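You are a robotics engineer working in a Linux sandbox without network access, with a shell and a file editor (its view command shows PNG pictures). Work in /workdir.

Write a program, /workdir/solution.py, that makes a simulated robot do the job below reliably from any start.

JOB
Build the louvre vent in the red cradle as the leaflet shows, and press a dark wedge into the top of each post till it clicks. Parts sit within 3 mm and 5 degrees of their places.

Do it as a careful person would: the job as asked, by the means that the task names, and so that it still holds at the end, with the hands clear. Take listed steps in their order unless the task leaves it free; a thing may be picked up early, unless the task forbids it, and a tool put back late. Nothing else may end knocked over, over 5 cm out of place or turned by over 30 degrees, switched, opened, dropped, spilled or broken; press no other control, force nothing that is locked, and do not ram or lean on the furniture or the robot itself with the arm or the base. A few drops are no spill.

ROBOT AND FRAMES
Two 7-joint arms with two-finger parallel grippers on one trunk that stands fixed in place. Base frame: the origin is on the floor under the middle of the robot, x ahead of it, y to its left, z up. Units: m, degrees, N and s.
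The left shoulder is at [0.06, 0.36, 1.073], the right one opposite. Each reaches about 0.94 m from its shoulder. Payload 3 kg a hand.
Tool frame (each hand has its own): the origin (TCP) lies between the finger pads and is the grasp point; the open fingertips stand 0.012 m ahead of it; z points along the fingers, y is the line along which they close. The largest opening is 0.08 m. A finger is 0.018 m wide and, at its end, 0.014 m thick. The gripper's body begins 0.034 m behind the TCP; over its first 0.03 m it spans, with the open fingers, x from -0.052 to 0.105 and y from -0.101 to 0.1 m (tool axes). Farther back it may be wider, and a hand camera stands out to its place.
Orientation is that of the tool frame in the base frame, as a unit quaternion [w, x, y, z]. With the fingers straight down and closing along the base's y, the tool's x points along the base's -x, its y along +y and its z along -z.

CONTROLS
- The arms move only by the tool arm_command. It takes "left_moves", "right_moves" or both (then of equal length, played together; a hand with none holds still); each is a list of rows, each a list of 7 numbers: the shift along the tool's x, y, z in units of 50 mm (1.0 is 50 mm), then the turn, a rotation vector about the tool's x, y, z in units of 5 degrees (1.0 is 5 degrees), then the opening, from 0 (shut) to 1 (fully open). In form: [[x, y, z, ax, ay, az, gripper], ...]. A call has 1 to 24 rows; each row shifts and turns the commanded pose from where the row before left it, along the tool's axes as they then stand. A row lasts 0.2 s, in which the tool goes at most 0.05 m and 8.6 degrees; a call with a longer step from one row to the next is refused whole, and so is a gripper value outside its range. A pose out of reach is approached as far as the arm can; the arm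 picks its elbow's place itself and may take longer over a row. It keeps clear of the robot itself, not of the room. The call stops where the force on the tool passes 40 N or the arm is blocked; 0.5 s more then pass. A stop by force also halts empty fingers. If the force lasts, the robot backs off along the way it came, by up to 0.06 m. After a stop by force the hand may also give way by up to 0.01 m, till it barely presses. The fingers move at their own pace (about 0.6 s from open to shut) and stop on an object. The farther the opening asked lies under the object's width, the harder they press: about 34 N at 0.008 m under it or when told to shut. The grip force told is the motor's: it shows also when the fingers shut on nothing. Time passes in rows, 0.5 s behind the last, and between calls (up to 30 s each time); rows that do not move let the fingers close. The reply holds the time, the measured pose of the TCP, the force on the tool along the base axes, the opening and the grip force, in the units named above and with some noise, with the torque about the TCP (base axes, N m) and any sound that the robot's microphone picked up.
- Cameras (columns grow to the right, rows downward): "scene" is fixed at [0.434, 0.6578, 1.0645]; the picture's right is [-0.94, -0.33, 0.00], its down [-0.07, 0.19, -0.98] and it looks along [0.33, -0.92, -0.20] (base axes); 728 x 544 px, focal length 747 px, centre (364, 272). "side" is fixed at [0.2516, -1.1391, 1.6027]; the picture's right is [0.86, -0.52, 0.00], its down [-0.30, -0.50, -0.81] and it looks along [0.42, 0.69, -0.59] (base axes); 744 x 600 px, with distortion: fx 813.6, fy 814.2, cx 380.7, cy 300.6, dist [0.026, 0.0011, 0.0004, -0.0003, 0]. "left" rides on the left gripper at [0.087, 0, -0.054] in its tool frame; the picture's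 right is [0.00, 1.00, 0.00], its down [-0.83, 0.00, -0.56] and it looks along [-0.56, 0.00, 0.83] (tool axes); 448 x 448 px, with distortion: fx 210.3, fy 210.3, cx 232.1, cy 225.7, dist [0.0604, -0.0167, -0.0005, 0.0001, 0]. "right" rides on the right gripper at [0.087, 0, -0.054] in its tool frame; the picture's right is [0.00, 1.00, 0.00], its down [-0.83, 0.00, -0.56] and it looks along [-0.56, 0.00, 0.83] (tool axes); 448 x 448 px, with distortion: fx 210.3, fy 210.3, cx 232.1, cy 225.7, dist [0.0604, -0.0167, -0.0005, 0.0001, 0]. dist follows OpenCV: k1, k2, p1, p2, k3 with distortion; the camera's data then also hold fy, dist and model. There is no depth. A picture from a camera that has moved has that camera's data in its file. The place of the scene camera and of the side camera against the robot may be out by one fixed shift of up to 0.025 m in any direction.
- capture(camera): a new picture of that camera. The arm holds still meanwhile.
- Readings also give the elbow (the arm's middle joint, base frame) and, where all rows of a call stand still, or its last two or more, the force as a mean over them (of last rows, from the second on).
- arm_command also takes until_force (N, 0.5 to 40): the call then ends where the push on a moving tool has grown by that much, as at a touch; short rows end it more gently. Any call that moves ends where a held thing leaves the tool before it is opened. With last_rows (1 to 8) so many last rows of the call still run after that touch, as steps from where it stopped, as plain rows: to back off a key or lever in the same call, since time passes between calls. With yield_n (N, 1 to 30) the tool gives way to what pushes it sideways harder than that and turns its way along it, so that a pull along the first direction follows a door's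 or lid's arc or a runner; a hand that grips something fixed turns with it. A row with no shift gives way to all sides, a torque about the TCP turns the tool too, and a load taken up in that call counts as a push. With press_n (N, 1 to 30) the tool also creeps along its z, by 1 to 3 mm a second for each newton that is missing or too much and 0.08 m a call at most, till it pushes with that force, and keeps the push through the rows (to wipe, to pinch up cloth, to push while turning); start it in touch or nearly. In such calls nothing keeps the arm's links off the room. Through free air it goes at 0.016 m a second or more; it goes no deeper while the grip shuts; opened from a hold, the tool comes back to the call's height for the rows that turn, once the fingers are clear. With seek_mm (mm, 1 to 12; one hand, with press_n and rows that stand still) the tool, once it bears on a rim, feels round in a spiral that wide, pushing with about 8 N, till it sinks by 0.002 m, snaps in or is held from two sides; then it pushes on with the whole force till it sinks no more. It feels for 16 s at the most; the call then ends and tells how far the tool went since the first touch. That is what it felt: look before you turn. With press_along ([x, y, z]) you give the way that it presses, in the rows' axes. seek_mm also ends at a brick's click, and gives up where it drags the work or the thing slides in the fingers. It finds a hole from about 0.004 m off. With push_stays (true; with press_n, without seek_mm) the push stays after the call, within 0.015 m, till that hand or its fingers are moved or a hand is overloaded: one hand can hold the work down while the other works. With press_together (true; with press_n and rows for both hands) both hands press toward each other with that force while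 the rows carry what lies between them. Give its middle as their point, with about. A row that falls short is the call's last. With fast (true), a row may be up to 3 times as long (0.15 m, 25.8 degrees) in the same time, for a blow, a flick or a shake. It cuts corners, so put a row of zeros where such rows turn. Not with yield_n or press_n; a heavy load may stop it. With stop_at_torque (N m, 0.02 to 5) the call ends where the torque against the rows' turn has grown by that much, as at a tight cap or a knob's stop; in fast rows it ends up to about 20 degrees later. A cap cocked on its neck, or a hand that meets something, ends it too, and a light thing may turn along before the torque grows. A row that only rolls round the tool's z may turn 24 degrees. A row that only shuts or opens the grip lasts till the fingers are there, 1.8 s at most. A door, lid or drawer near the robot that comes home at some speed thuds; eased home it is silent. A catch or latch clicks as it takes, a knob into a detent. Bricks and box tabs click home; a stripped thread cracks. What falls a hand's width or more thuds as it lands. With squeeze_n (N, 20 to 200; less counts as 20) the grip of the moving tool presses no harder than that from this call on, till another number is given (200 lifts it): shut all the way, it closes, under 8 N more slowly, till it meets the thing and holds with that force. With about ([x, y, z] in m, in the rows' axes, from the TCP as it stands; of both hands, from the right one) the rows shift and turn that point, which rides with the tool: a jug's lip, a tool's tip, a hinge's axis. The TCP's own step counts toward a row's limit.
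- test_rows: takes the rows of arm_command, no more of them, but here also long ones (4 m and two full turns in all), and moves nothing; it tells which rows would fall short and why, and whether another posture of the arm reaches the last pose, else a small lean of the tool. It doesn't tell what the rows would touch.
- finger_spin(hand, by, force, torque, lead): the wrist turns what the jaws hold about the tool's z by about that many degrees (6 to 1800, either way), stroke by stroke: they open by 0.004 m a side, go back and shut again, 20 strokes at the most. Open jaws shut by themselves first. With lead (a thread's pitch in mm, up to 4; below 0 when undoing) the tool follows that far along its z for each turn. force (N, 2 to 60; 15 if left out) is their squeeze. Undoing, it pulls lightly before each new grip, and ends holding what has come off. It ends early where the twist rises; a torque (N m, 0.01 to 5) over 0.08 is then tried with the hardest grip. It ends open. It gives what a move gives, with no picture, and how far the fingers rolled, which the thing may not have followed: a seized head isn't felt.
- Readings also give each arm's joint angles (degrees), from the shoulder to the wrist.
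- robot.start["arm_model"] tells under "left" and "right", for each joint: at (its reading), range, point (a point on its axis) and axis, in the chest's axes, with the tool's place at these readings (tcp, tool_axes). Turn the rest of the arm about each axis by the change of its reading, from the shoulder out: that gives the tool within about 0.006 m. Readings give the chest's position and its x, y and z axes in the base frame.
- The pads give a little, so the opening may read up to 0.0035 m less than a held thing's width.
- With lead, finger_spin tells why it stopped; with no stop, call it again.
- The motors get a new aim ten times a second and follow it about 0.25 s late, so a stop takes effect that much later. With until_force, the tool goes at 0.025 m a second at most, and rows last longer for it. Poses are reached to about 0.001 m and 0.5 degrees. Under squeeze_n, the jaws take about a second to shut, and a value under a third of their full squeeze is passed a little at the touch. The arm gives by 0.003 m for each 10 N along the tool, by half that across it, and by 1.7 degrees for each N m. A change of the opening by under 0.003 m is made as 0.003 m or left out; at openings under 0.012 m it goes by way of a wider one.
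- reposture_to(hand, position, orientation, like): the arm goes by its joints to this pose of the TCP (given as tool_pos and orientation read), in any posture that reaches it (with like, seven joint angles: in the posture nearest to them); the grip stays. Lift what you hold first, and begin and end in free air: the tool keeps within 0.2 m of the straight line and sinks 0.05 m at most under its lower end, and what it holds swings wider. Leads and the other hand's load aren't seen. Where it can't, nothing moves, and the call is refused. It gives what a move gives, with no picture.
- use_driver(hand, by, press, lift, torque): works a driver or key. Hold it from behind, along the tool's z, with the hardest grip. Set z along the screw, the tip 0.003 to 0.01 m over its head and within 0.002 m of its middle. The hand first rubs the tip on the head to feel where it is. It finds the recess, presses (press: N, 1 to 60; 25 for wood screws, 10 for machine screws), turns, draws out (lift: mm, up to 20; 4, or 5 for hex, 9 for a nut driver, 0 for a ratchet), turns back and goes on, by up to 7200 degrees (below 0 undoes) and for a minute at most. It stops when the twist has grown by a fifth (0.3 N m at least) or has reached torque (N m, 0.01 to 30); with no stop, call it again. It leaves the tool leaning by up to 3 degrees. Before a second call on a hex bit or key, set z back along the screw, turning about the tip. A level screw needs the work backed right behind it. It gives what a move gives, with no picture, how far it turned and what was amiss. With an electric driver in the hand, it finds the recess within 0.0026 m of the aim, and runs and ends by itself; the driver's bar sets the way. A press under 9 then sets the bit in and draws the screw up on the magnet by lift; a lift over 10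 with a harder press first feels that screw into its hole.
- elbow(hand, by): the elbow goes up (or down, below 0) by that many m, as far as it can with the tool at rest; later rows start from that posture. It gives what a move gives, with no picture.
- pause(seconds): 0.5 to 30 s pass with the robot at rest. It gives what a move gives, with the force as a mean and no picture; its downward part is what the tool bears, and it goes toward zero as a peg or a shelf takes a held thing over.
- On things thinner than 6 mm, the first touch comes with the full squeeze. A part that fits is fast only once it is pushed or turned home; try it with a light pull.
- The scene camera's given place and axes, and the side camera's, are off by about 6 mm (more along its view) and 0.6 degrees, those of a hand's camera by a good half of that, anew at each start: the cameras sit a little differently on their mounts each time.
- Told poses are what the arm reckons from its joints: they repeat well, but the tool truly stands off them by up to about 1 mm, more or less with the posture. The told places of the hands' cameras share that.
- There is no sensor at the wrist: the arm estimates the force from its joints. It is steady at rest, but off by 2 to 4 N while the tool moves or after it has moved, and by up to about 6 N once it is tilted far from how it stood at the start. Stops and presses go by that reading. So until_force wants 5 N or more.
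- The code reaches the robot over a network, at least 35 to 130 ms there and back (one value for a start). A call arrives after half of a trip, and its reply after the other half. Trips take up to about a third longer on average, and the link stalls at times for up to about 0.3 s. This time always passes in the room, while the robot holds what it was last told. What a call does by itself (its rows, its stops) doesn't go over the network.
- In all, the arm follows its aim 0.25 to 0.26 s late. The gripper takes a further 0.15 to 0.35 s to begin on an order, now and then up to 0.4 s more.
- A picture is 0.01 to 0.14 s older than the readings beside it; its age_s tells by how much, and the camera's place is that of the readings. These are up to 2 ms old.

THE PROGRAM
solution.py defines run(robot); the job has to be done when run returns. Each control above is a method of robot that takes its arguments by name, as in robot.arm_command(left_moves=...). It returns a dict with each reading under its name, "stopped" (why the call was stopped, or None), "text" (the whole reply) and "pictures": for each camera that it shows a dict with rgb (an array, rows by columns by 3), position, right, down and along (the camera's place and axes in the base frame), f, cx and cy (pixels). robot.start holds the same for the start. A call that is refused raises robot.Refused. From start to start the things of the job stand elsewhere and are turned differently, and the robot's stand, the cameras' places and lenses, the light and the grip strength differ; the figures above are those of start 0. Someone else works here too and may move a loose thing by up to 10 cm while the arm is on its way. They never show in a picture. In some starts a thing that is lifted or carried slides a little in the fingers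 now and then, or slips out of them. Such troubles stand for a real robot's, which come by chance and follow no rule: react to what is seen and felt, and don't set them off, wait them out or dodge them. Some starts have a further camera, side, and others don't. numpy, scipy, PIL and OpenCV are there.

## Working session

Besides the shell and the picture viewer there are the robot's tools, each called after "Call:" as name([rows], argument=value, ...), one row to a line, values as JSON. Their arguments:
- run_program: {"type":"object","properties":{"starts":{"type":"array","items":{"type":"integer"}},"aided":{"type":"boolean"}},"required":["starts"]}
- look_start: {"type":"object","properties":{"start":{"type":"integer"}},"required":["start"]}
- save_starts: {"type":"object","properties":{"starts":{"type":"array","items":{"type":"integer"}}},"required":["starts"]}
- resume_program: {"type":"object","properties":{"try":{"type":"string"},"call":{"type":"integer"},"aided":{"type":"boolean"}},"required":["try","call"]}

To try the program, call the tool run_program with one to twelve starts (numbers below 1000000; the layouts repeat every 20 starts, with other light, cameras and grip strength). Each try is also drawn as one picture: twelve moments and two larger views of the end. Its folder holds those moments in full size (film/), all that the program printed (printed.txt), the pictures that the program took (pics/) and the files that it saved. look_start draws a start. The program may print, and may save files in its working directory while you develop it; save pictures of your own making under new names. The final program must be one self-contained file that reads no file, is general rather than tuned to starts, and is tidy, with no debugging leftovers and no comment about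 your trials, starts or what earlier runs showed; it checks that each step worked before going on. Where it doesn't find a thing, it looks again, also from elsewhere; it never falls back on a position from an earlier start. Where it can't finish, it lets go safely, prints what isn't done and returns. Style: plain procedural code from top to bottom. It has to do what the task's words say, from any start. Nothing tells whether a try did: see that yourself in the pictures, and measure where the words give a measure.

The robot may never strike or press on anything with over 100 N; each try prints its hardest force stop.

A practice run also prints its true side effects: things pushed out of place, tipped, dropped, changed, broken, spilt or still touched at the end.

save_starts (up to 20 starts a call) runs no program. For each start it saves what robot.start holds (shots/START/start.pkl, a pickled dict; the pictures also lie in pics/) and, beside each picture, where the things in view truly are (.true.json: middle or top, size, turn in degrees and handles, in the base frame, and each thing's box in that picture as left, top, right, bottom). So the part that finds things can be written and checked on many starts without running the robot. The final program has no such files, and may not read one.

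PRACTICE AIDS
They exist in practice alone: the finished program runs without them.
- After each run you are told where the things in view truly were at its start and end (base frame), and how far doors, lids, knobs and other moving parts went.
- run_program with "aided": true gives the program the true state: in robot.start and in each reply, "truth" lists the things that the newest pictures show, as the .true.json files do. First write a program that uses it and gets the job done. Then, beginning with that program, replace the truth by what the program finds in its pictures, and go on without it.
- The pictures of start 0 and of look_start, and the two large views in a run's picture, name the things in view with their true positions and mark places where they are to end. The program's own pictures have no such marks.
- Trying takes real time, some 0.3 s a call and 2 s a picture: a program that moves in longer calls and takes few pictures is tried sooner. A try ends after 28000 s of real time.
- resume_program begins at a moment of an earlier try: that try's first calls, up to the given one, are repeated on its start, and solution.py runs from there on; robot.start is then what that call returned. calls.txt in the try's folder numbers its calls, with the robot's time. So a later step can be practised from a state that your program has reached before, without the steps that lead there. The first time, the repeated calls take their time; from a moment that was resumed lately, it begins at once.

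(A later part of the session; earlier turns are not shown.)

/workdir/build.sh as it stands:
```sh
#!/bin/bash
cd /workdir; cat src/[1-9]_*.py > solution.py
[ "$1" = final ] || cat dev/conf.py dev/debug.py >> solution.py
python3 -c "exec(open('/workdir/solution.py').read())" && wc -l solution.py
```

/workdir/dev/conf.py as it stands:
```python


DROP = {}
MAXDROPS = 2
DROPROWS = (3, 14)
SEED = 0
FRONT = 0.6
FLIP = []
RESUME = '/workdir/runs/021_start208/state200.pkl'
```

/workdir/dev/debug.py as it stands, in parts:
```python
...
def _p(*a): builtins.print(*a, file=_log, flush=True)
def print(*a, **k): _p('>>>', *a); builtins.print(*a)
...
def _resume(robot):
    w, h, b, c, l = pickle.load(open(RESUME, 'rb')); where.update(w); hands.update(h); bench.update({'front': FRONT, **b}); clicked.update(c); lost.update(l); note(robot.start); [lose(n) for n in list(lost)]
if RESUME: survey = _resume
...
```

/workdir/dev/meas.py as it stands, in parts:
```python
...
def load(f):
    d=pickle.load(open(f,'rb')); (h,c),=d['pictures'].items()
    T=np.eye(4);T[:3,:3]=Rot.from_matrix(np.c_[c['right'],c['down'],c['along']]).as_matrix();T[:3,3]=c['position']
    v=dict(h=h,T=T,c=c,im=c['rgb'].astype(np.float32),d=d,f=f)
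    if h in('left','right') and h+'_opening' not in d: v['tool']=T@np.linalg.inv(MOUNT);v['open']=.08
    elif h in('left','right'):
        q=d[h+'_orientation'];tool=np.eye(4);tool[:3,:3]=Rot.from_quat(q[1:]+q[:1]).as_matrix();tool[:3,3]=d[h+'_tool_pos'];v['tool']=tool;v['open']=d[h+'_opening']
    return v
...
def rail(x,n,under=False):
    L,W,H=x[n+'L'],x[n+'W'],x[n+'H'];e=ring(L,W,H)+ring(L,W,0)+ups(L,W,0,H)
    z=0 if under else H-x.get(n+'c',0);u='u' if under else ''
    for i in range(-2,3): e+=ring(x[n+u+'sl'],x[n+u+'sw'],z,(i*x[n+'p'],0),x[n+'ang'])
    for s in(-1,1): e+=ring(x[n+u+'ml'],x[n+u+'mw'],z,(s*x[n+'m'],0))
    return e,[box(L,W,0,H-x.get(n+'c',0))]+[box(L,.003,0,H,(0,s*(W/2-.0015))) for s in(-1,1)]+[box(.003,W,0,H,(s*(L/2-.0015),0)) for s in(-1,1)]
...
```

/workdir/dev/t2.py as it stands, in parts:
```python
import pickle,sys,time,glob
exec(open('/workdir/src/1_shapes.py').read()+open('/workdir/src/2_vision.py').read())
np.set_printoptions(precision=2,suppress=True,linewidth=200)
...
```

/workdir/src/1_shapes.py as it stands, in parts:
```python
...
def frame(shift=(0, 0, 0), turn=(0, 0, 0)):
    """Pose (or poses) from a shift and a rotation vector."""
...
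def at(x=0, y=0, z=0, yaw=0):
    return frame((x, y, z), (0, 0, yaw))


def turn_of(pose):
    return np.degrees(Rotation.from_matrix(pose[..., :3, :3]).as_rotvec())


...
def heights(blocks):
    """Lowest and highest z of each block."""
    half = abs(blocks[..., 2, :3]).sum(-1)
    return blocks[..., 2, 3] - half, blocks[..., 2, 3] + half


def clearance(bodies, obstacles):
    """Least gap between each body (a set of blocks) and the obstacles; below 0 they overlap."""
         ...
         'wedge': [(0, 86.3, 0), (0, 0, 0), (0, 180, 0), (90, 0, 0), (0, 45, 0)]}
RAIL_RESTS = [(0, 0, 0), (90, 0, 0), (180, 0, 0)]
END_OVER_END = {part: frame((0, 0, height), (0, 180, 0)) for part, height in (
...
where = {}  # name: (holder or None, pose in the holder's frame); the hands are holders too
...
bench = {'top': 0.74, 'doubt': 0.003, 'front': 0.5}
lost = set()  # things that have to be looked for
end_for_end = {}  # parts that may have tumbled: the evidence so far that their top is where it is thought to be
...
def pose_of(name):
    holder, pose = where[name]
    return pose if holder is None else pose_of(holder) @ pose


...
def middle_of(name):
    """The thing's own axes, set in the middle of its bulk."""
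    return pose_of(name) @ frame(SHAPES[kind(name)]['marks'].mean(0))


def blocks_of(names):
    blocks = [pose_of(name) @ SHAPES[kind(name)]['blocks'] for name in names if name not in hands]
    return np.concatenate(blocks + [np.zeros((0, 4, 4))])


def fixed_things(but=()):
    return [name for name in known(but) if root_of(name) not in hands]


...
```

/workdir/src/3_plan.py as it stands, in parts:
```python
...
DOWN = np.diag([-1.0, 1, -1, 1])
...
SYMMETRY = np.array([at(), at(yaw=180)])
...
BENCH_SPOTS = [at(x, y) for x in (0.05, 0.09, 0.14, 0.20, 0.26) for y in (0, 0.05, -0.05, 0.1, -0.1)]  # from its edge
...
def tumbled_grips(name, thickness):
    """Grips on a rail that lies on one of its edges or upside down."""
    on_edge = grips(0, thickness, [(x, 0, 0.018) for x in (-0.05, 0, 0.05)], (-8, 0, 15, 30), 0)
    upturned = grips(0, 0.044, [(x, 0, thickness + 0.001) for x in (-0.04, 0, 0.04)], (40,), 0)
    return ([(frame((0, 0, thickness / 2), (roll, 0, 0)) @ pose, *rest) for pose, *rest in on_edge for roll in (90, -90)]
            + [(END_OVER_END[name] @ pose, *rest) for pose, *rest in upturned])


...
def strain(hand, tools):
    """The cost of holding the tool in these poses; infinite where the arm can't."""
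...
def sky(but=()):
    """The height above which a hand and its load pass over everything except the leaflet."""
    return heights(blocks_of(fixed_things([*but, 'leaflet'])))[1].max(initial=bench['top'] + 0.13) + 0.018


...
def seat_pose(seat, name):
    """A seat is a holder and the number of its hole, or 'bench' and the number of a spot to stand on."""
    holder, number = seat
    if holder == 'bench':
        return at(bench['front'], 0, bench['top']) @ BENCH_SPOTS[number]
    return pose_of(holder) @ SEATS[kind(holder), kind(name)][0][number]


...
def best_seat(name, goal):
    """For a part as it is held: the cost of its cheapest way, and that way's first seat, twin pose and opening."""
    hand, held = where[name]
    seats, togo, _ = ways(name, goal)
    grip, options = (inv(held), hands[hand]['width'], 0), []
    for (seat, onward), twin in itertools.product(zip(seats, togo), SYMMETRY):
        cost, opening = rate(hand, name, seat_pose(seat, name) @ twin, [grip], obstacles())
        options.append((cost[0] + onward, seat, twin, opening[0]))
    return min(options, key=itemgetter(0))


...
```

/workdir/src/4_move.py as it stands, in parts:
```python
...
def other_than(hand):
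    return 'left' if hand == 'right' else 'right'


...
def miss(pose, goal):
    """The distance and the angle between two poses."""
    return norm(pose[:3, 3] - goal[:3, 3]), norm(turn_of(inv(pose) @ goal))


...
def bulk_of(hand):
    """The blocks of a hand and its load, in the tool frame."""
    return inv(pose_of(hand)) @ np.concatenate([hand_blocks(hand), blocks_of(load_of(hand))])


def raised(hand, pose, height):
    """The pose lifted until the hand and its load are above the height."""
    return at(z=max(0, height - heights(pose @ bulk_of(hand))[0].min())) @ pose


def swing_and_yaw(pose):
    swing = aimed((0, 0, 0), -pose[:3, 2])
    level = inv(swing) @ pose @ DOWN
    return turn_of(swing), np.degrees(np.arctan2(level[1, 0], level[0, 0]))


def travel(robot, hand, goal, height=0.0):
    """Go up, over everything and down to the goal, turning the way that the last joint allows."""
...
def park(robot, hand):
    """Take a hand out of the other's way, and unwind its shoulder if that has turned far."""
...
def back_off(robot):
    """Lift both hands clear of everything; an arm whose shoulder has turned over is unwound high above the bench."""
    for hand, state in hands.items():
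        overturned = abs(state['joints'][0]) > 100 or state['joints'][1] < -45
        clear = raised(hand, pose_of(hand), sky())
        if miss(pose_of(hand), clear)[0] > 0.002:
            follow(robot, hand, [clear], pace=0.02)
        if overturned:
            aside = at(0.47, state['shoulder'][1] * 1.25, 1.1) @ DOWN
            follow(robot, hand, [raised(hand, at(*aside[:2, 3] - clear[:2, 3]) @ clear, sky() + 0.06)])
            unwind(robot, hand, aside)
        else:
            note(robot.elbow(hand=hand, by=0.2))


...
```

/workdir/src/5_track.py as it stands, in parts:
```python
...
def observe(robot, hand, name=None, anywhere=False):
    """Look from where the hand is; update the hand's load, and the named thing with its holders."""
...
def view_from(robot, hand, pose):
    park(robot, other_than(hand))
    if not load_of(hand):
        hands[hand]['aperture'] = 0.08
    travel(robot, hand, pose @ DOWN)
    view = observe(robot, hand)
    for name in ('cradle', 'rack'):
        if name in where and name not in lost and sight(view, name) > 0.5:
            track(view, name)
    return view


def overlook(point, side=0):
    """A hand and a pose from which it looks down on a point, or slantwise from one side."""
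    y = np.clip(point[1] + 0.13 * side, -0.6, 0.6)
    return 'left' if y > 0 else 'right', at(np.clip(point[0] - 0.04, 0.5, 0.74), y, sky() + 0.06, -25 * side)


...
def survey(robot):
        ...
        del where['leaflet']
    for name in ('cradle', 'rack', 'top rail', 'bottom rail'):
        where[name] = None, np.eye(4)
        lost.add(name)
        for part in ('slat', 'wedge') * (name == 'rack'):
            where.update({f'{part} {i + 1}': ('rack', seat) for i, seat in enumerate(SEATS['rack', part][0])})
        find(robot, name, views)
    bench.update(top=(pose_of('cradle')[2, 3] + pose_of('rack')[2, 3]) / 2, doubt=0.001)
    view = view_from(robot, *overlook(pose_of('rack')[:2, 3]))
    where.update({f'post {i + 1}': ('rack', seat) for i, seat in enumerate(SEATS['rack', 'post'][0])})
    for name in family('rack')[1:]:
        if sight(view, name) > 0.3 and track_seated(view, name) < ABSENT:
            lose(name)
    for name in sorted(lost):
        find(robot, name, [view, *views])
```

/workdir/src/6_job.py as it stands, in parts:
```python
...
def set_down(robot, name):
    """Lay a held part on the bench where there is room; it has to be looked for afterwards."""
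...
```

View /workdir/runs/025_start208/film.png

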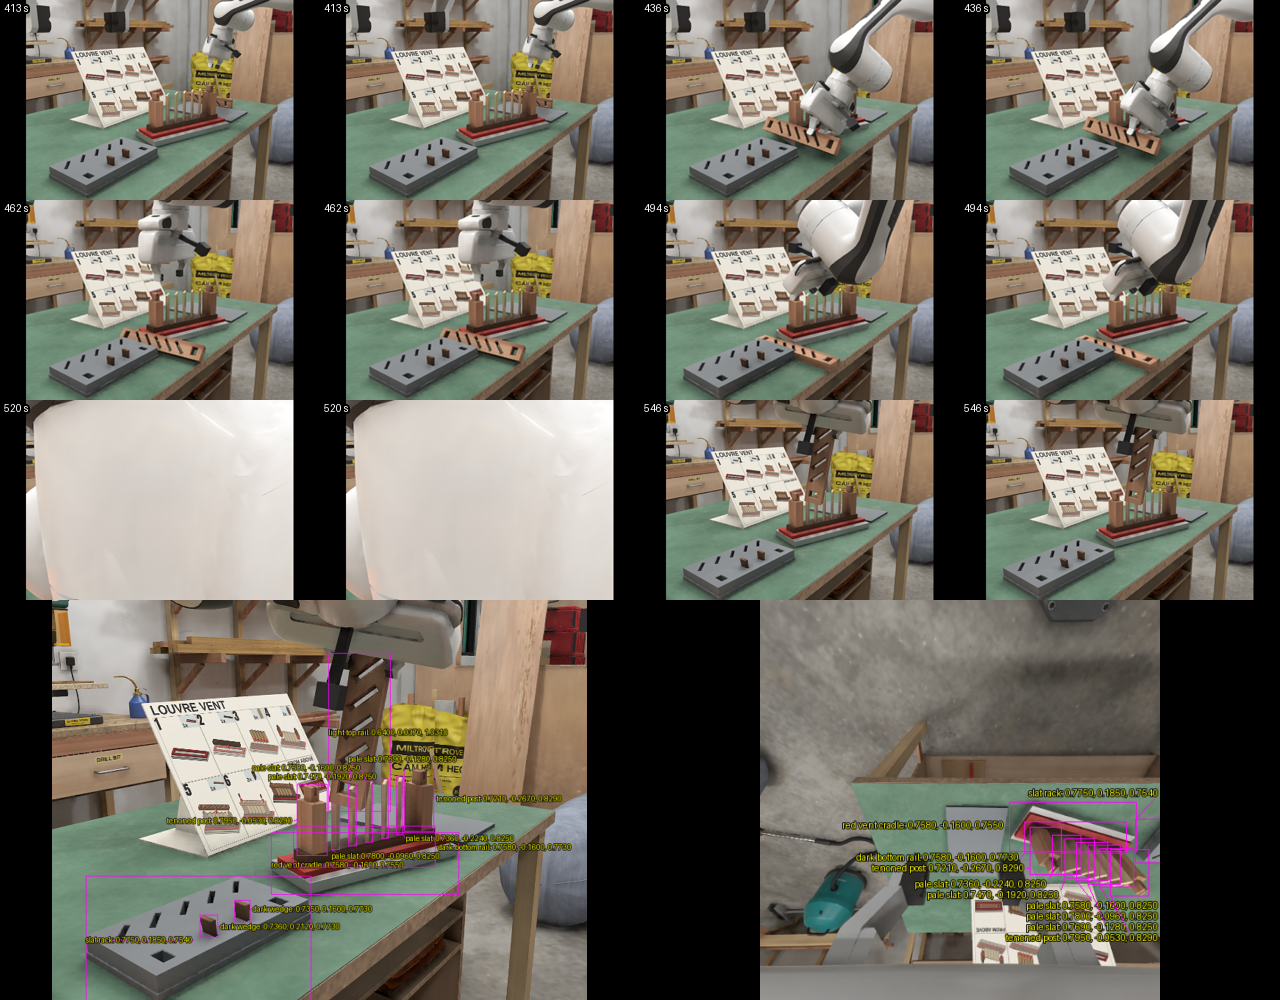

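```bash
cd /workdir; python3 - <<'E'
def sub(f,a,b,n=1):
    s=open(f).read(); assert s.count(a)==n,(f,a,s.count(a)); open(f,'w').write(s.replace(a,b))
S='src/1_shapes.py'
sub(S,"RAIL_RESTS = [(0, 0, 0), (90, 0, 0), (180, 0, 0)]","RAIL_RESTS = [(roll, 0, 0) for roll in (0, 45, 90, 135, 180)]")
sub(S,"lost = set()  # things","origins = []  # the places on the bench where the rails lay at first\nlost = set()  # things")
P='src/3_plan.py'
sub(P,'''    return ([(frame((0, 0, thickness / 2), (roll, 0, 0)) @ pose, *rest) for pose, *rest in on_edge for roll in (90, -90)]
''','''    turns = frame((0, 0, thickness / 2), [(90, 0, 0), (-90, 0, 0)])
    return ([(turn @ pose, *rest) for pose, *rest in on_edge for turn in turns]
''')
T='src/5_track.py'
sub(T,"    view = view_from(robot, *overlook(pose_of('rack')[:2, 3]))\n","""    origins.extend(at(*rail[:2, 3], bench['top'], turn_of(rail)[2]) for rail in (pose_of('bottom rail'), pose_of('top rail')))
    view = view_from(robot, *overlook(pose_of('rack')[:2, 3]))
""")
sub(T,"""    origins.extend(at(*rail[:2, 3], bench['top'], turn_of(rail)[2]) for rail in (pose_of('bottom rail'), pose_of('top rail')))
""","""    for rail in pose_of('bottom rail'), pose_of('top rail'):
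        origins.append(at(*rail[:2, 3], bench['top'], turn_of(rail)[2]))
""")
M='src/4_move.py'
sub(M,'''an arm whose shoulder has turned over is unwound high above the bench."""''','''an arm whose shoulder or wrist has turned over is unwound at the side."""''')
sub(M,"overturned = abs(state['joints'][0]) > 100 or state['joints'][1] < -45","overturned = abs(state['joints'][0]) > 100 or state['joints'][1] < -45 or abs(state['joints'][4]) > 158")
J='src/6_job.py'
sub(J,'''        park(robot, other_than(hand))
        travel(robot, hand, tool)
        observe(robot, hand)
''','''        park(robot, other_than(hand))
        if miss(pose_of(hand), tool)[1] > 20:  # by way of straight down, so that the wrist bends to the right side
            travel(robot, hand, raised(hand, at(*tool[:3, 3], swing_and_yaw(tool)[1]) @ DOWN, sky()))
        travel(robot, hand, tool)
        observe(robot, hand)
''')
s=open(J).read(); i=s.index("    hand, held = where[name]\n    tool, bulk = at(yaw"); j=s.index("    park(robot, other_than(hand))\n    travel(robot, hand, at(z=0.02) @ goal)")
s=s[:i]+'''    (hand, held), tool = where[name], DOWN
    if 'rail' in name:  # level along its length; if it is on edge, tilted so that it tips onto its underside
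        lean = np.degrees(np.arctan(held[2, 0] / held[0, 0]))
        tool = DOWN @ frame(turn=(-36 * round(held[1, 2]), 0, 0)) @ frame(turn=(0, lean, 0))
    bulk, middle = bulk_of(hand), tool @ inv(pose_of(hand)) @ middle_of(name)
    tool = at(*-middle[:2, 3], -heights(tool @ bulk)[0].min()) @ tool
    spots = [seat_pose(('bench', i), name) for i in range(len(BENCH_SPOTS))] + origins
    tools = np.array([spot @ twin @ tool for spot in spots for twin in SYMMETRY])
    room = np.minimum(clearance(tools[:, None] @ bulk, blocks_of(fixed_things())), 0.04)
    goal = tools[np.argmax(room - 0.002 * strain(hand, tools))]
'''+s[j:]
open(J,'w').write(s)
s=open('dev/debug.py').read()
s=s.replace("bench.update({'front': FRONT, **b});","bench.update({'front': FRONT, **b}); origins.extend(at(x, y, bench['top'], a) for x, y, a in ORIGINS);")
open('dev/debug.py','w').write(s)
E
sed -i 's/^FLIP/ORIGINS = [(0.836, -0.406, 173), (0.882, -0.54, -2)]\nFLIP/' dev/conf.py; ./build.sh; awk 'length>120 {print FILENAME": "FNR}' src/*
```

```text
1718 solution.py
```

Call:
resume_program(try="021_start208", call=200)

```text
start 208: the program ran to its end; ended at 601 s after 85 calls; force stops 0; side effects: none; picture: runs/026_start208/film.png
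truly, at the start (base frame, m): red vent cradle middle [0.758, -0.16, 0.755], turned 71.0 degrees; dark bottom rail middle [0.837, -0.405, 0.762], turned 173.0 degrees; light top rail middle [0.882, -0.54, 0.758], turned -2.0 degrees; pale slat middle [0.814, 0.257, 0.804], turned -45.0 degrees; pale slat middle [0.813, 0.213, 0.804], turned -45.0 degrees; pale slat middle [0.813, 0.169, 0.804], turned -45.0 degrees; pale slat middle [0.813, 0.125, 0.804], turned -45.0 degrees; pale slat middle [0.813, 0.081, 0.804], turned -45.0 degrees; tenoned post middle [0.631, 0.137, 0.753], turned -179.0 degrees; tenoned post middle [0.733, 0.079, 0.812], turned -90.0 degrees; dark wedge middle [0.733, 0.194, 0.773], turned -90.0 degrees; dark wedge middle [0.733, 0.144, 0.773], turned -90.0 degrees; slat rack middle [0.773, 0.169, 0.754], turned -90.0 degrees; orange work shirt middle [0.773, 0.53, 0.751], its own corners (two of the hem, then the upper outer ends) [[0.93, 0.576, 0.748], [0.93, 0.484, 0.75], [0.828, 0.43, 0.75], [0.828, 0.631, 0.75]], the middle of its top edge [0.956, 0.53, 0.742], 29% lying open
truly, at the end (base frame, m): red vent cradle middle [0.758, -0.16, 0.755], turned 71.0 degrees; dark bottom rail middle [0.758, -0.16, 0.773], turned -109.0 degrees; light top rail middle [0.758, -0.16, 0.876], turned 71.0 degrees; pale slat middle [0.736, -0.224, 0.825], turned -64.0 degrees; pale slat middle [0.747, -0.192, 0.825], turned -64.0 degrees; pale slat middle [0.758, -0.16, 0.825], turned -64.0 degrees; pale slat middle [0.78, -0.095, 0.825], turned -64.0 degrees; pale slat middle [0.769, -0.127, 0.825], turned -64.0 degrees; tenoned post middle [0.795, -0.053, 0.829], turned 71.0 degrees; tenoned post middle [0.721, -0.266, 0.829], turned -109.0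 degrees; dark wedge middle [0.721, -0.266, 0.892], turned -110.0 degrees; dark wedge middle [0.795, -0.053, 0.892], turned -109.0 degrees
The vent is built.
```

```bash
cd /workdir; grep -E "^(PICK|INSERT|SETDOWN|FIND|>>>|SLIDE)|end_up|TOUCH|locate" runs/026_start208/log.txt | cut -c1-150 | head -24; cat > dev/conf.py <<'E'


DROP = {}
MAXDROPS = 2
DROPROWS = (3, 14)
SEED = 0
FRONT = 0.6
ORIGINS = []
FLIP = ['bottom rail', 'top rail']
RESUME = None
E
./build.sh
```

```text
FIND 0 top rail
     locate top rail 0.96 None
PICK 2 t=415 top rail right w20 lean -8 x-50 z10 [0.8801 -0.5261 0.7606|90.5 -2.0 -2.9]
     end_up [0.97, 0.0, 0.97, 0.0] 0.0 
     end_up [0.97, 0.0, 0.97, 0.0] 0.0 
SETDOWN top rail
    follow 12 right err [ 0.2 -0.2 10.7] [-0.2 -0.  -0. ] F [ 0.3 -1.2  1.6] o 0.0199 TOUCH
FIND 14 top rail
     locate top rail 0.79 None
PICK 16 t=442 top rail right w44 lean -8 x-40 z18 [0.8838 -0.5491 0.7386|0.8 0.7 15.1]
     end_up [0.94, 0.89, 0.63, 0.23] 0.66 
INSERT 24 t=459 top rail ('bottom rail', 0)
    follow 29 right err [ 0.9  0.2 21.7] [-0.5 -0.   0.3] F [-0.8  2.2 -0.5] o 0.0437 TOUCH
PICK 34 t=497 wedge 2 right w20 lean 36 x0 z32 [0.7336 0.1457 0.7564|-0.1 -0.1 -90.0]
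INSERT 42 t=514 wedge 2 ('top rail', 1)
    follow 47 right err [ 0.7 -0.8 16.1] [ 0.6 -0.   0. ] F [-2.3  1.2  3.4] o 0.0193 TOUCH
PICK 50 t=532 wedge 1 left w20 lean 0 x0 z32 [0.7333 0.1959 0.7553|0.0 0.1 -90.1]
INSERT 59 t=549 wedge 1 ('rack', 1)
PICK 67 t=560 wedge 1 right w20 lean -36 x0 z32 [0.7326 0.1460 0.7562|0.3 -0.0 -90.1]
INSERT 76 t=577 wedge 1 ('top rail', 0)
    follow 81 right err [ 0.3  0.5 16.2] [-0.1 -0.2  0. ] F [-0.5 -0.7  4. ] o 0.0193 TOUCH
>>> The vent is built.
1718 solution.py
```

Call:
run_program(starts=[228,221])

```text
start 228: the program ran to its end; ended at 101 s after 36 calls; force stops 0; side effects: none; picture: runs/027_start228/film.png
truly, at the start (base frame, m): red vent cradle middle [0.758, -0.16, 0.755], turned 71.0 degrees; dark bottom rail middle [0.837, -0.405, 0.762], turned 173.0 degrees; light top rail middle [0.882, -0.54, 0.758], turned -2.0 degrees; pale slat middle [0.814, 0.257, 0.804], turned -45.0 degrees; pale slat middle [0.813, 0.213, 0.804], turned -45.0 degrees; pale slat middle [0.813, 0.169, 0.804], turned -45.0 degrees; pale slat middle [0.813, 0.125, 0.804], turned -45.0 degrees; pale slat middle [0.813, 0.081, 0.804], turned -45.0 degrees; tenoned post middle [0.631, 0.137, 0.753], turned -179.0 degrees; tenoned post middle [0.733, 0.079, 0.812], turned -90.0 degrees; dark wedge middle [0.733, 0.194, 0.773], turned -90.0 degrees; dark wedge middle [0.733, 0.144, 0.773], turned -90.0 degrees; vent rail board middle [0.808, -0.457, 0.744], turned -87.0 degrees
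truly, at the end (base frame, m): red vent cradle middle [0.758, -0.16, 0.755], turned 71.0 degrees; dark bottom rail middle [0.758, -0.16, 0.773], turned -109.0 degrees; light top rail middle [0.881, -0.546, 0.757], turned -3.0 degrees; pale slat middle [0.814, 0.257, 0.804], turned -45.0 degrees; pale slat middle [0.813, 0.213, 0.804], turned -45.0 degrees; pale slat middle [0.813, 0.169, 0.804], turned -45.0 degrees; pale slat middle [0.813, 0.125, 0.804], turned -45.0 degrees; pale slat middle [0.813, 0.081, 0.804], turned -45.0 degrees; tenoned post middle [0.631, 0.137, 0.753], turned -179.0 degrees; tenoned post middle [0.733, 0.079, 0.812], turned -90.0 degrees; dark wedge middle [0.733, 0.194, 0.773], turned -90.0 degrees; dark wedge middle [0.733, 0.144, 0.773], turned -90.0 degrees; vent rail board middle [0.808, -0.458, 0.744], turned -87.0 degrees; slat rack middle [0.773, 0.169, 0.754], turned -90.0 degrees; louvre vent leaflet middle [1.1, -0.217, 0.873], turned -87.0 degrees
Traceback (most recent call last):
  File "solution.py", line 1714, in run
    try: _run(_Robot(robot))
         ~~~~^^^^^^^^^^^^^^^
  File "solution.py", line 1583, in run
    fill(robot, *steps[0])
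    ~~~~^^^^^^^^^^^^^^^^^^
  File "solution.py", line 1561, in fill
    advance(robot, *task)
    ~~~~~~~^^^^^^^^^^^^^^
  File "solution.py", line 1705, in advance
    set_down(robot, name); _p('>>> TESTFLIP done')
    ~~~~~~~~^^^^^^^^^^^^^
  File "solution.py", line 1619, in g
    r = f(*a, **k)
  File "solution.py", line 1332, in set_down
    bulk, middle = bulk_of(hand), tool @ inv(pose_of(hand)) @ middle_of(name)
                   ~~~~~~~^^^^^^
  File "solution.py", line 982, in bulk_of
    return inv(pose_of(hand)) @ np.concatenate([hand_blocks(hand), blocks_of(load_of(hand))])
                                                ~~~~~~~~~~~^^^^^^
  File "solution.py", line 306, in hand_blocks
    return pose_of(hand) @ np.concatenate([FINGERS[max(0, round(hands[hand]['opening'] * 1000))], HAND_BLOCKS])
                                                                ~~~~~^^^^^^
KeyError: 'cradle'

start 221: the program ran to its end; ended at 699 s after 255 calls; force stops 0; side effects: none; picture: runs/027_start221/film.png
truly, at the start (base frame, m): red vent cradle middle [0.703, -0.249, 0.755], turned 134.0 degrees; dark bottom rail middle [0.741, -0.49, 0.762], turned -7.0 degrees; light top rail middle [0.769, -0.62, 0.759], turned 162.0 degrees; pale slat middle [0.765, 0.159, 0.804], turned -47.0 degrees; pale slat middle [0.763, 0.115, 0.804], turned -47.0 degrees; pale slat middle [0.762, 0.072, 0.804], turned -47.0 degrees; pale slat middle [0.76, 0.028, 0.804], turned -47.0 degrees; pale slat middle [0.758, -0.016, 0.804], turned -47.0 degrees; tenoned post middle [0.685, 0.164, 0.812], turned -92.0 degrees; tenoned post middle [0.678, -0.016, 0.812], turned -92.0 degrees; dark wedge middle [0.683, 0.099, 0.773], turned -92.0 degrees; dark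 wedge middle [0.681, 0.049, 0.773], turned -92.0 degrees; slat rack middle [0.722, 0.073, 0.754], turned -92.0 degrees; orange work shirt middle [0.723, 0.43, 0.751], its own corners (two of the hem, then the upper outer ends) [[0.88, 0.475, 0.748], [0.881, 0.383, 0.75], [0.778, 0.33, 0.75], [0.778, 0.53, 0.75]], the middle of its top edge [0.906, 0.43, 0.742], 29% lying open; vent rail board middle [0.735, -0.532, 0.744], turned -97.0 degrees
truly, at the end (base frame, m): red vent cradle middle [0.703, -0.249, 0.755], turned 134.0 degrees; dark bottom rail middle [0.703, -0.249, 0.773], turned 134.0 degrees; light top rail middle [0.769, -0.621, 0.759], turned 162.0 degrees; pale slat middle [0.764, 0.16, 0.804], turned -47.0 degrees; pale slat middle [0.763, 0.116, 0.804], turned -47.0 degrees; pale slat middle [0.761, 0.072, 0.804], turned -47.0 degrees; pale slat middle [0.759, 0.028, 0.804], turned -47.0 degrees; pale slat middle [0.584, 0.098, 0.743], turned 91.0 degrees; tenoned post middle [0.685, 0.165, 0.812], turned -92.0 degrees; tenoned post middle [0.678, -0.015, 0.812], turned -92.0 degrees; dark wedge middle [0.682, 0.1, 0.773], turned -92.0 degrees; dark wedge middle [0.68, 0.05, 0.773], turned -92.0 degrees; orange work shirt middle [0.723, 0.43, 0.751], its own corners (two of the hem, then the upper outer ends) [[0.88, 0.475, 0.748], [0.881, 0.383, 0.75], [0.778, 0.33, 0.75], [0.778, 0.53, 0.75]], the middle of its top edge [0.906, 0.43, 0.742], 29% lying open; vent rail board middle [0.735, -0.533, 0.744], turned -97.0 degrees
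the left arm fell short
the slat does not go into its seat
the slat does not go into its seat
the slat does not go into its seat
the slat does not go into its seat
the bottom rail is not where it was
no arm can bring the slat to its seat
no arm can bring the slat to its seat
no arm can bring the slat to its seat
no arm can bring the slat to its seat
no arm can bring the slat to its seat
no arm can bring the slat to its seat
Not done, because the slat does not come to sit: slat on bottom rail, post on bottom rail, top rail on bottom rail, wedge on top rail
```

```bash
cd /workdir; for r in 228 221; do echo == $r; grep -E "^(PICK|INSERT|SETDOWN|FIND|>>>|SLIDE)|end_up|TOUCH|locate|front|follow|fit bottom" runs/027_start$r/log.txt | cut -c1-170 | sed -n '1,2p;15,48p'; done
```

```text
== 228
     front 0.605
     front 0.605
     locate bottom rail 0.12 None
FIND 9 post 1
     locate post 1 0.93 None
     locate post 1 0.38 None
     locate post 1 0.87 None
>>> TESTFLIP bottom rail
SLIDE 11 bottom rail right [0.8833 -0.3671 0.7621|145.5 -63.7 47.3] [0.8135 -0.4315 0.7621|145.5 -63.7 47.3]
    follow 14 right err [0.2 0.2 8.2] [ 0.2 -0.   0.2] F [-0.2 -0.4 -0.7] o 0.0 TOUCH
    follow 16 right err [-1.1 -1.2 -0.1] [-0.   0.1 -0.1] F [-0.2  0.8 -0.6] o 0.0 
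PICK 17 t=66 bottom rail right w44 lean -140 x40 z-1 [0.7679 -0.4737 0.7720|11.6 178.4 2.0]
     fit bottom rail 0.82 (e0.93 c0.50 L578) d [-22.4   7.   -1.9] mm [1.5 0.6 6.6] deg
     end_up [0.93, 0.0, 0.87, 0.8] 0.4 FLIP
PICK 19 t=68 bottom rail right w44 lean 0 x0 z26 [0.7908 -0.4692 0.7482|-0.2 -1.1 -14.1]
     fit bottom rail 0.92 (e0.93 c0.69 L1241) d [ 2.  -1.   0.1] mm [-0.1  0.4  0.1] deg
     fit bottom rail 0.94 (e0.95 c0.79 L1413) d [0.4 0.3 0.4] mm [-0.2  0.6 -0.1] deg
    follow 25 right err [-0.5  0.  -0.6] [-0.3  0.2  0. ] F [-0.1  1.4  0. ] o 0.0564 
INSERT 27 t=85 bottom rail ('cradle', 0)
     fit bottom rail 0.91 (e0.91 c0.82 L1287) d [0.3 0.1 1. ] mm [ 0.  -0.3 -0.1] deg
     fit bottom rail 0.87 (e0.90 c0.58 L1299) d [-0.1  0.1 -0.2] mm [ 0.   0.  -0.1] deg
    follow 32 right err [-0.5 -0.4  4.1] [-0.1 -0.2  0. ] F [ 0.3  1.3 -1.5] o 0.0437 TOUCH
     fit bottom rail 0.94 (e0.95 c0.70 L1298) d [0.1 0.  0.1] mm [ 0.  -0.  -0.1] deg
     fit bottom rail 0.95 (e0.95 c0.66 L1422) d [-0.1  0.   0.1] mm [-0. -0.  0.] deg
SETDOWN bottom rail
>>> Traceback (most recent call last):
== 221
     front 0.555
     front 0.555
     locate bottom rail 0.00 None
    follow 8 left err [-1.1  0.5 -2.1] [-0.2 -0.1 -0.1] F [0.2 1.1 0.3] o 0.0799 
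     locate bottom rail 0.85 None
>>> TESTFLIP bottom rail
PICK 13 t=38 bottom rail right w44 lean -140 x-40 z-1 [0.7424 -0.4904 0.7752|-179.1 11.2 1.1]
    follow 14 left err [-0.3  0.6 -2.8] [-0.2 -0.1 -0.1] F [-0.9 -0.6  0.4] o 0.0799 
     fit bottom rail 0.67 (e0.93 c0.34 L602) d [-1.  -0.8  0.3] mm [-0.3 -0.1  0. ] deg
     fit bottom rail 0.88 (e0.89 c0.73 L827) d [0.1 0.8 0.8] mm [-0.1  0.6 -0. ] deg
    follow 20 right err [ 0.3 -0.2 -0.1] [0.  0.2 0. ] F [0.3 1.6 2.2] o 0.0659 
    follow 23 right err [2.  0.3 2.1] [ 0.1 -0.2 -0.2] F [ 2.8  0.5 -2.5] o 0.0437 
     fit bottom rail 0.69 (e0.75 c0.54 L713) d [-0.  -0.2 -0.1] mm [ 0.   0.3 -0.1] deg
PICK 25 t=66 bottom rail left w44 lean 15 x60 z29 [0.6302 -0.0006 1.1011|-0.1 0.6 74.7]
     fit bottom rail 0.42 (e0.43 c0.63 L1539) d [-1.4  0.1 -1.1] mm [-0.  -0.2 -0.5] deg
    follow 29 left err [ 0.7  0.7 -0.6] [-0.1 -0.1  0.3] F [-1.6 -0.3 -0.6] o 0.0659 
SETDOWN bottom rail
    follow 35 left err [0.1 0.4 5.4] [ 0.   0.  -0.2] F [-1.  3. 12.] o 0.0437 
    follow 36 left err [0.2 0.5 5.1] [-0.6 -0.1 -0.1] F [-2.6  6.2 19.9] o 0.0437 
>>> the left arm fell short
    follow 37 left err [ -1.3  -2.1 -11.4] [0.5 0.4 0.4] F [ 0.  -0.1 -0.4] o 0.0437 
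INSERT 39 t=96 bottom rail ('cradle', 0)
     fit bottom rail 0.29 (e0.30 c0.66 L1314) d [0.1 0.1 2.3] mm [ 0.  -0.3 -0.1] deg
     fit bottom rail 0.37 (e0.37 c0.82 L1329) d [-0.  -0.  -0.1] mm [-0.  -0.7  0.4] deg
    follow 45 left err [ 0.1 -0.2  2.1] [-0.4 -0.3  0.3] F [-3.4 -1.4  3.6] o 0.0437 
     fit bottom rail 0.39 (e0.39 c0.66 L1312) d [ 0.1 -0.2  0.8] mm [-0.  -0.2 -0.2] deg
     fit bottom rail 0.45 (e0.45 c0.69 L1550) d [ 0.1 -0.  -0. ] mm [-0.  -0.1  0. ] deg
PICK 49 t=106 slat 5 right w40 lean 0 x0 z104 [0.7586 -0.0173 0.7476|-0.1 -0.1 -47.2]
    follow 55 right err [-0.1  0.1 -0.6] [-0.2 -0.2 -0.2] F [1.9 0.4 1.5] o 0.0637 
INSERT 57 t=132 slat 5 ('bottom rail', 0)
     fit bottom rail 0.35 (e0.53 c0.25 L1059) d [ 0.1 -0.2  0.1] mm [ 0.1 -0.   0. ] deg
     fit bottom rail 0.51 (e0.57 c0.50 L1217) d [-0.1 -0.1  0.2] mm [ 0.1 -0.   0. ] deg
    follow 62 right err [ 0.2  0.9 20.6] [-0.2 -0.3 -0.2] F [1.3 1.  0.5] o 0.04 TOUCH
    follow 65 right err [-0.1 -0.4 -4.5] [0.2 0.  1.1] F [ 3.   1.9 -1. ] o 0.04 
     fit bottom rail 0.54 (e0.55 c0.59 L1280) d [-0.3 -0.1  0.2] mm [ 0.1 -0.   0. ] deg
    follow 67 right err [-0.5  0.3 19.4] [0.2 0.  0.2] F [2.  0.7 1.8] o 0.04 TOUCH
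```

```bash
cd /workdir; python3 - <<'E'
import json,glob
own=('cradle','rail','slat','post','wedge','leaflet')
for s in range(20):
    seen={}
    for k in (s,s+100):
      for f in glob.glob(f'shots/{k}/pics/*.true.json'):
        for t in json.load(open(f))['things']:
            c=t.get('centre')
            if c and not any(o in t['name'] for o in own) and .72<c[2]<1 and .5<c[0]<1.2 and abs(c[1])<.8: seen[t['name']]=(c[:2],t.get('size',[0,0])[:2])
    print(s,seen)
E
```

```text
0 {'orange work shirt': ([0.723, 0.43], [0, 0])}
1 {'orange work shirt': ([0.723, 0.43], [0, 0])}
2 {'orange work shirt': ([0.723, 0.53], [0, 0])}
3 {'orange work shirt': ([0.773, 0.481], [0, 0])}
4 {}
5 {'orange work shirt': ([0.773, 0.53], [0, 0])}
6 {'orange work shirt': ([0.723, 0.58], [0, 0])}
7 {}
8 {'orange work shirt': ([0.773, 0.53], [0, 0])}
9 {'orange work shirt': ([0.723, 0.58], [0, 0])}
10 {'orange work shirt': ([0.723, 0.531], [0, 0])}
11 {'orange work shirt': ([0.723, 0.63], [0, 0])}
12 {'orange work shirt': ([0.723, 0.43], [0, 0])}
13 {'orange work shirt': ([0.723, 0.53], [0, 0])}
14 {'orange work shirt': ([0.723, 0.58], [0, 0])}
15 {}
16 {'orange work shirt': ([0.723, 0.43], [0, 0])}
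17 {'orange work shirt': ([0.723, 0.58], [0, 0])}
18 {'orange work shirt': ([0.773, 0.48], [0, 0])}
19 {'orange work shirt': ([0.723, 0.48], [0, 0])}
```

```bash
cd /workdir; python3 - <<'E'
def sub(f,a,b,n=1):
    s=open(f).read(); assert s.count(a)==n,(f,a,s.count(a)); open(f,'w').write(s.replace(a,b))
J='src/6_job.py'
sub(J,"    tools = np.array([spot @ twin @ tool for spot in spots for twin in SYMMETRY])","    tools = np.array([spot @ at(yaw=yaw) @ tool for spot in spots for yaw in (0, 180, 90, 270)])")
sub(J,"    travel(robot, hand, at(z=0.02) @ goal)\n    creep","    travel(robot, hand, at(z=0.05) @ goal)\n    creep")
s=open('dev/debug.py').read()
s=s.replace("        set_down(robot, name); _p('>>> TESTFLIP done')","        if where[name][0] in hands: set_down(robot, name)\n        _p('>>> TESTFLIP done')")
open('dev/debug.py','w').write(s)
E
./build.sh
```

```text
1719 solution.py
```

Call:
run_program(starts=[241,230,234])

```text
start 241: the program ran to its end; ended at 504 s after 218 calls; force stops 0; side effects: none; picture: runs/028_start241/film.png
truly, at the start (base frame, m): red vent cradle middle [0.703, -0.249, 0.755], turned 134.0 degrees; dark bottom rail middle [0.741, -0.49, 0.762], turned -7.0 degrees; light top rail middle [0.769, -0.62, 0.759], turned 162.0 degrees; pale slat middle [0.765, 0.159, 0.804], turned -47.0 degrees; pale slat middle [0.763, 0.115, 0.804], turned -47.0 degrees; pale slat middle [0.762, 0.072, 0.804], turned -47.0 degrees; pale slat middle [0.76, 0.028, 0.804], turned -47.0 degrees; pale slat middle [0.758, -0.016, 0.804], turned -47.0 degrees; tenoned post middle [0.685, 0.164, 0.812], turned -92.0 degrees; tenoned post middle [0.678, -0.016, 0.812], turned -92.0 degrees; dark wedge middle [0.683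, 0.099, 0.773], turned -92.0 degrees; dark wedge middle [0.681, 0.049, 0.773], turned -92.0 degrees; slat rack middle [0.722, 0.073, 0.754], turned -92.0 degrees; orange work shirt middle [0.723, 0.43, 0.751], its own corners (two of the hem, then the upper outer ends) [[0.88, 0.475, 0.748], [0.881, 0.383, 0.75], [0.778, 0.33, 0.75], [0.778, 0.53, 0.75]], the middle of its top edge [0.906, 0.43, 0.742], 29% lying open
truly, at the end (base frame, m): red vent cradle middle [0.703, -0.249, 0.755], turned 134.0 degrees; dark bottom rail middle [0.703, -0.249, 0.773], turned -46.0 degrees; light top rail middle [0.703, -0.249, 0.876], turned -46.0 degrees; pale slat middle [0.656, -0.2, 0.825], turned -1.0 degrees; pale slat middle [0.679, -0.225, 0.825], turned -1.0 degrees; pale slat middle [0.726, -0.274, 0.825], turned 179.0 degrees; pale slat middle [0.703, -0.249, 0.825], turned 179.0 degrees; pale slat middle [0.75, -0.298, 0.825], turned -1.0 degrees; tenoned post middle [0.781, -0.331, 0.829], turned -46.0 degrees; tenoned post middle [0.625, -0.168, 0.829], turned 134.0 degrees; dark wedge middle [0.625, -0.168, 0.892], turned -46.0 degrees; dark wedge middle [0.781, -0.331, 0.892], turned 134.0 degrees; orange work shirt middle [0.723, 0.43, 0.751], its own corners (two of the hem, then the upper outer ends) [[0.88, 0.475, 0.748], [0.881, 0.383, 0.75], [0.778, 0.33, 0.75], [0.778, 0.53, 0.75]], the middle of its top edge [0.906, 0.43, 0.742], 29% lying open; vent rail board middle [0.74, -0.529, 0.744], turned -97.0 degrees
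no arm can bring the bottom rail to its seat
the top rail is not where it was
The vent is built.

start 230: the program ran to its end; ended at 602 s after 276 calls; force stops 0; side effects: none; picture: runs/028_start230/film.png
truly, at the start (base frame, m): red vent cradle middle [0.746, -0.191, 0.755], turned 47.0 degrees; dark bottom rail middle [0.747, -0.416, 0.762], turned 173.0 degrees; light top rail middle [0.854, -0.533, 0.759], turned 170.0 degrees; pale slat middle [0.753, 0.265, 0.804], turned -43.0 degrees; pale slat middle [0.754, 0.221, 0.804], turned -43.0 degrees; pale slat middle [0.755, 0.177, 0.804], turned -43.0 degrees; pale slat middle [0.757, 0.133, 0.804], turned -43.0 degrees; pale slat middle [0.758, 0.089, 0.804], turned -43.0 degrees; tenoned post middle [0.655, 0.4, 0.765], turned 82.0 degrees; tenoned post middle [0.678, 0.084, 0.812], turned -88.0 degrees; dark wedge middle [0.675, 0.199, 0.773], turned -88.0 degrees; dark wedge middle [0.676, 0.149, 0.773], turned -88.0 degrees; slat rack middle [0.715, 0.175, 0.754], turned -88.0 degrees; orange work shirt middle [0.723, 0.53, 0.75], its own corners (two of the hem, then the upper outer ends) [[0.881, 0.575, 0.749], [0.881, 0.483, 0.75], [0.778, 0.43, 0.75], [0.778, 0.63, 0.75]], the middle of its top edge [0.906, 0.53, 0.742], 28% lying open
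truly, at the end (base frame, m): red vent cradle middle [0.746, -0.191, 0.755], turned 47.0 degrees; dark bottom rail middle [0.746, -0.191, 0.773], turned -133.0 degrees; light top rail middle [0.746, -0.192, 0.876], turned -133.0 degrees; pale slat middle [0.723, -0.216, 0.825], turned -88.0 degrees; pale slat middle [0.792, -0.141, 0.825], turned -88.0 degrees; pale slat middle [0.7, -0.241, 0.825], turned 92.0 degrees; pale slat middle [0.769, -0.166, 0.825], turned -88.0 degrees; pale slat middle [0.746, -0.191, 0.825], turned -88.0 degrees; tenoned post middle [0.823, -0.109, 0.829], turned -133.0 degrees; tenoned post middle [0.67, -0.274, 0.829], turned -133.0 degrees; dark wedge middle [0.823, -0.109, 0.892], turned -133.0 degrees; dark wedge middle [0.67, -0.274, 0.892], turned -133.0 degrees; orange work shirt middle [0.723, 0.53, 0.751], its own corners (two of the hem, then the upper outer ends) [[0.881, 0.575, 0.749], [0.881, 0.483, 0.75], [0.778, 0.43, 0.75], [0.778, 0.63, 0.75]], the middle of its top edge [0.906, 0.53, 0.742], 29% lying open
no arm can bring the bottom rail to its seat
The vent is built.

start 234: the program ran to its end; ended at 462 s after 210 calls; force stops 0; side effects: none; picture: runs/028_start234/film.png
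truly, at the start (base frame, m): red vent cradle middle [0.776, -0.124, 0.755], turned 167.0 degrees; dark bottom rail middle [0.781, -0.373, 0.762], turned -14.0 degrees; light top rail middle [0.76, -0.454, 0.759], turned -14.0 degrees; pale slat middle [0.769, 0.296, 0.804], turned -48.0 degrees; pale slat middle [0.766, 0.252, 0.804], turned -48.0 degrees; pale slat middle [0.764, 0.208, 0.804], turned -48.0 degrees; pale slat middle [0.762, 0.164, 0.804], turned -48.0 degrees; pale slat middle [0.759, 0.12, 0.804], turned -48.0 degrees; tenoned post middle [0.689, 0.302, 0.812], turned -93.0 degrees; tenoned post middle [0.679, 0.122, 0.812], turned -93.0 degrees; dark wedge middle [0.685, 0.237, 0.773], turned -93.0 degrees; dark wedge middle [0.683, 0.187, 0.773], turned -93.0 degrees; slat rack middle [0.724, 0.21, 0.754], turned -93.0 degrees; orange work shirt middle [0.723, 0.58, 0.751], its own corners (two of the hem, then the upper outer ends) [[0.88, 0.626, 0.748], [0.88, 0.534, 0.75], [0.778, 0.48, 0.75], [0.778, 0.681, 0.75]], the middle of its top edge [0.906, 0.58, 0.742], 29% lying open
truly, at the end (base frame, m): red vent cradle middle [0.776, -0.124, 0.755], turned 167.0 degrees; dark bottom rail middle [0.776, -0.124, 0.773], turned -13.0 degrees; light top rail middle [0.776, -0.124, 0.876], turned -13.0 degrees; pale slat middle [0.743, -0.116, 0.825], turned 32.0 degrees; pale slat middle [0.776, -0.124, 0.825], turned 32.0 degrees; pale slat middle [0.71, -0.108, 0.825], turned 32.0 degrees; pale slat middle [0.809, -0.132, 0.825], turned -148.0 degrees; pale slat middle [0.842, -0.14, 0.825], turned -148.0 degrees; tenoned post middle [0.666, -0.098, 0.829], turned -13.0 degrees; tenoned post middle [0.886, -0.15, 0.829], turned 167.0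 degrees; dark wedge middle [0.666, -0.098, 0.892], turned -13.0 degrees; dark wedge middle [0.886, -0.15, 0.892], turned 167.0 degrees; orange work shirt middle [0.723, 0.58, 0.751], its own corners (two of the hem, then the upper outer ends) [[0.88, 0.626, 0.748], [0.88, 0.534, 0.75], [0.778, 0.48, 0.75], [0.778, 0.681, 0.75]], the middle of its top edge [0.906, 0.58, 0.742], 29% lying open
truly, parts that move: brown spares carton back bottom flap turns from 90 (shut) to 0 (open) degrees: 0 at the start, 0 to 0 on the way, 0 at the end
no arm can bring the bottom rail to its seat
the top rail is not where it was
The vent is built.
```

```bash
cd /workdir; for r in 241 230 234; do echo == $r; grep -E "^(PICK|INSERT|SETDOWN|FIND|>>>|SLIDE).*(rail|TEST)|end_up|locate.*rail" runs/028_start$r/log.txt | cut -c1-110 | sed 's/\[\(0\.[0-9][0-9]\)[0-9]* \(-\?0\.[0-9][0-9]\)[0-9]* [^]]*\]/\1 \2/; s/  */ /g' | tail -n +7 | tr '\n' ';' | cut -c1-2300; echo; done
```

```text
== 241
 locate bottom rail 0.68 None;>>> TESTFLIP bottom rail;>>> no arm can bring the bottom rail to its seat;FIND 15 bottom rail; locate bottom rail 0.67 None; locate bottom rail 0.82 None;PICK 20 t=60 bottom rail right w44 lean 0 x0 z26 0.74 -0.48; end_up [0.88, 0.79, 0.97, 0.0] 0.4 ; end_up [0.95, 0.92, 0.97, 0.0] 0.92 ;INSERT 28 t=77 bottom rail ('cradle', 0);INSERT 43 t=109 slat 5 ('bottom rail', 4);INSERT 59 t=144 slat 3 ('bottom rail', 3);INSERT 75 t=185 slat 4 ('bottom rail', 2);INSERT 91 t=218 slat 2 ('bottom rail', 1);INSERT 108 t=256 slat 1 ('bottom rail', 0);INSERT 124 t=289 post 2 ('bottom rail', 0);INSERT 139 t=321 post 1 ('bottom rail', 1);>>> TESTFLIP top rail;SLIDE 148 top rail right 0.61 -0.59 [0.7412 -0.6181 0.7540|-16.9 -167.2 -1.8];SLIDE 153 top rail right 0.74 -0.61 [0.7799 -0.6252 0.7524|18.1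 179.1 0.0];PICK 157 t=367 top rail right w44 lean -140 x-40 z-1 0.92 -0.65;>>> the top rail is not where it was;FIND 163 top rail; locate top rail 0.85 None;PICK 165 t=384 top rail right w44 lean 15 x-40 z21 0.88 -0.67; end_up [0.89, 0.82, 0.63, 0.16] 0.66 ;INSERT 173 t=404 top rail ('bottom rail', 0);INSERT 192 t=444 wedge 1 ('top rail', 1);INSERT 209 t=480 wedge 2 ('top rail', 0);

== 230
 locate bottom rail 0.85 None;>>> TESTFLIP bottom rail;>>> no arm can bring the bottom rail to its seat;FIND 17 bottom rail; locate bottom rail 0.85 None;PICK 20 t=67 bottom rail right w44 lean 0 x0 z26 0.74 -0.41; end_up [0.95, 0.91, 0.97, 0.0] 0.51 ;INSERT 28 t=84 bottom rail ('cradle', 0);INSERT 44 t=118 slat 5 ('bottom rail', 2);INSERT 61 t=152 slat 4 ('bottom rail', 3);INSERT 93 t=221 slat 1 ('bottom rail', 1);INSERT 126 t=286 slat 2 ('bottom rail', 4);INSERT 142 t=317 slat 3 ('bottom rail', 0); end_up [0.9, 0.81, 0.77, 0.39] 0.43 ;INSERT 173 t=393 post 1 ('bottom rail', 1);INSERT 190 t=428 post 2 ('bottom rail', 0);>>> TESTFLIP top rail;SLIDE 199 top rail right 0.78 -0.47 [0.8131 -0.4985 0.7596|39.0 175.7 0.0];SLIDE 203 top rail right 0.89 -0.51 [0.8914 -0.5330 0.7624|165.0 -36.7 41.1];PICK 208 t=471 top rail right w44 lean -140 x-40 z-1 0.87 -0.57; end_up [0.54, 0.1, 0.61, 0.26] 0.16 FLIP;PICK 210 t=473 top rail right w44 lean -8 x-40 z18 0.88 -0.54; end_up [0.97, 0.94, 0.56, 0.17] 0.92 ;PICK 212 t=481 top rail right w44 lean -8 x-20 z18 0.86 -0.54;SETDOWN top rail;>>> TESTFLIP done;FIND 224 top rail; locate top rail 0.93 None;PICK 226 t=505 top rail right w44 lean -8 x20 z18 0.85 -0.53; end_up [0.96, 0.93, 0.58, 0.2] 0.73 ;INSERT 234 t=522 top rail ('bottom rail', 0);INSERT 251 t=547 wedge 2 ('top rail', 1);INSERT 267 t=581 wedge 1 ('top rail', 0);

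== 234
 locate bottom rail 0.66 None;>>> TESTFLIP bottom rail;>>> no arm can bring the bottom rail to its seat;FIND 15 bottom rail; locate bottom rail 0.53 None; locate bottom rail 0.73 None;PICK 20 t=60 bottom rail right w44 lean 0 x0 z26 0.78 -0.37; end_up [0.92, 0.87, 0.97, 0.0] 0.47 ;INSERT 28 t=78 bottom rail ('cradle', 0);INSERT 43 t=104 slat 5 ('bottom rail', 4);INSERT 59 t=140 slat 4 ('bottom rail', 3);INSERT 75 t=176 slat 2 ('bottom rail', 2);INSERT 90 t=206 slat 1 ('bottom rail', 1);INSERT 105 t=236 slat 3 ('bottom rail', 0);INSERT 122 t=274 post 2 ('bottom rail', 1);INSERT 139 t=314 post 1 ('bottom rail', 0);>>> TESTFLIP top rail;SLIDE 148 top rail right 0.81 -0.51 [0.7814 -0.4779 0.7597|-63.4 156.4 6.7];PICK 153 t=347 top rail right w44 lean -140 x40 z-1 0.72 -0.42;>>> the top rail is not where it was;FIND 157 top rail; locate top rail 0.77 None;PICK 159 t=357 top rail right w44 lean 0 x0 z18 0.75 -0.43; end_up [0.93, 0.87, 0.58, 0.23] 0.65 ;INSERT 167 t=374 top rail ('bottom rail', 0);INSERT 184 t=398 wedge 2 ('top rail', 1);INSERT 201 t=436 wedge 1 ('top rail', 0);
```

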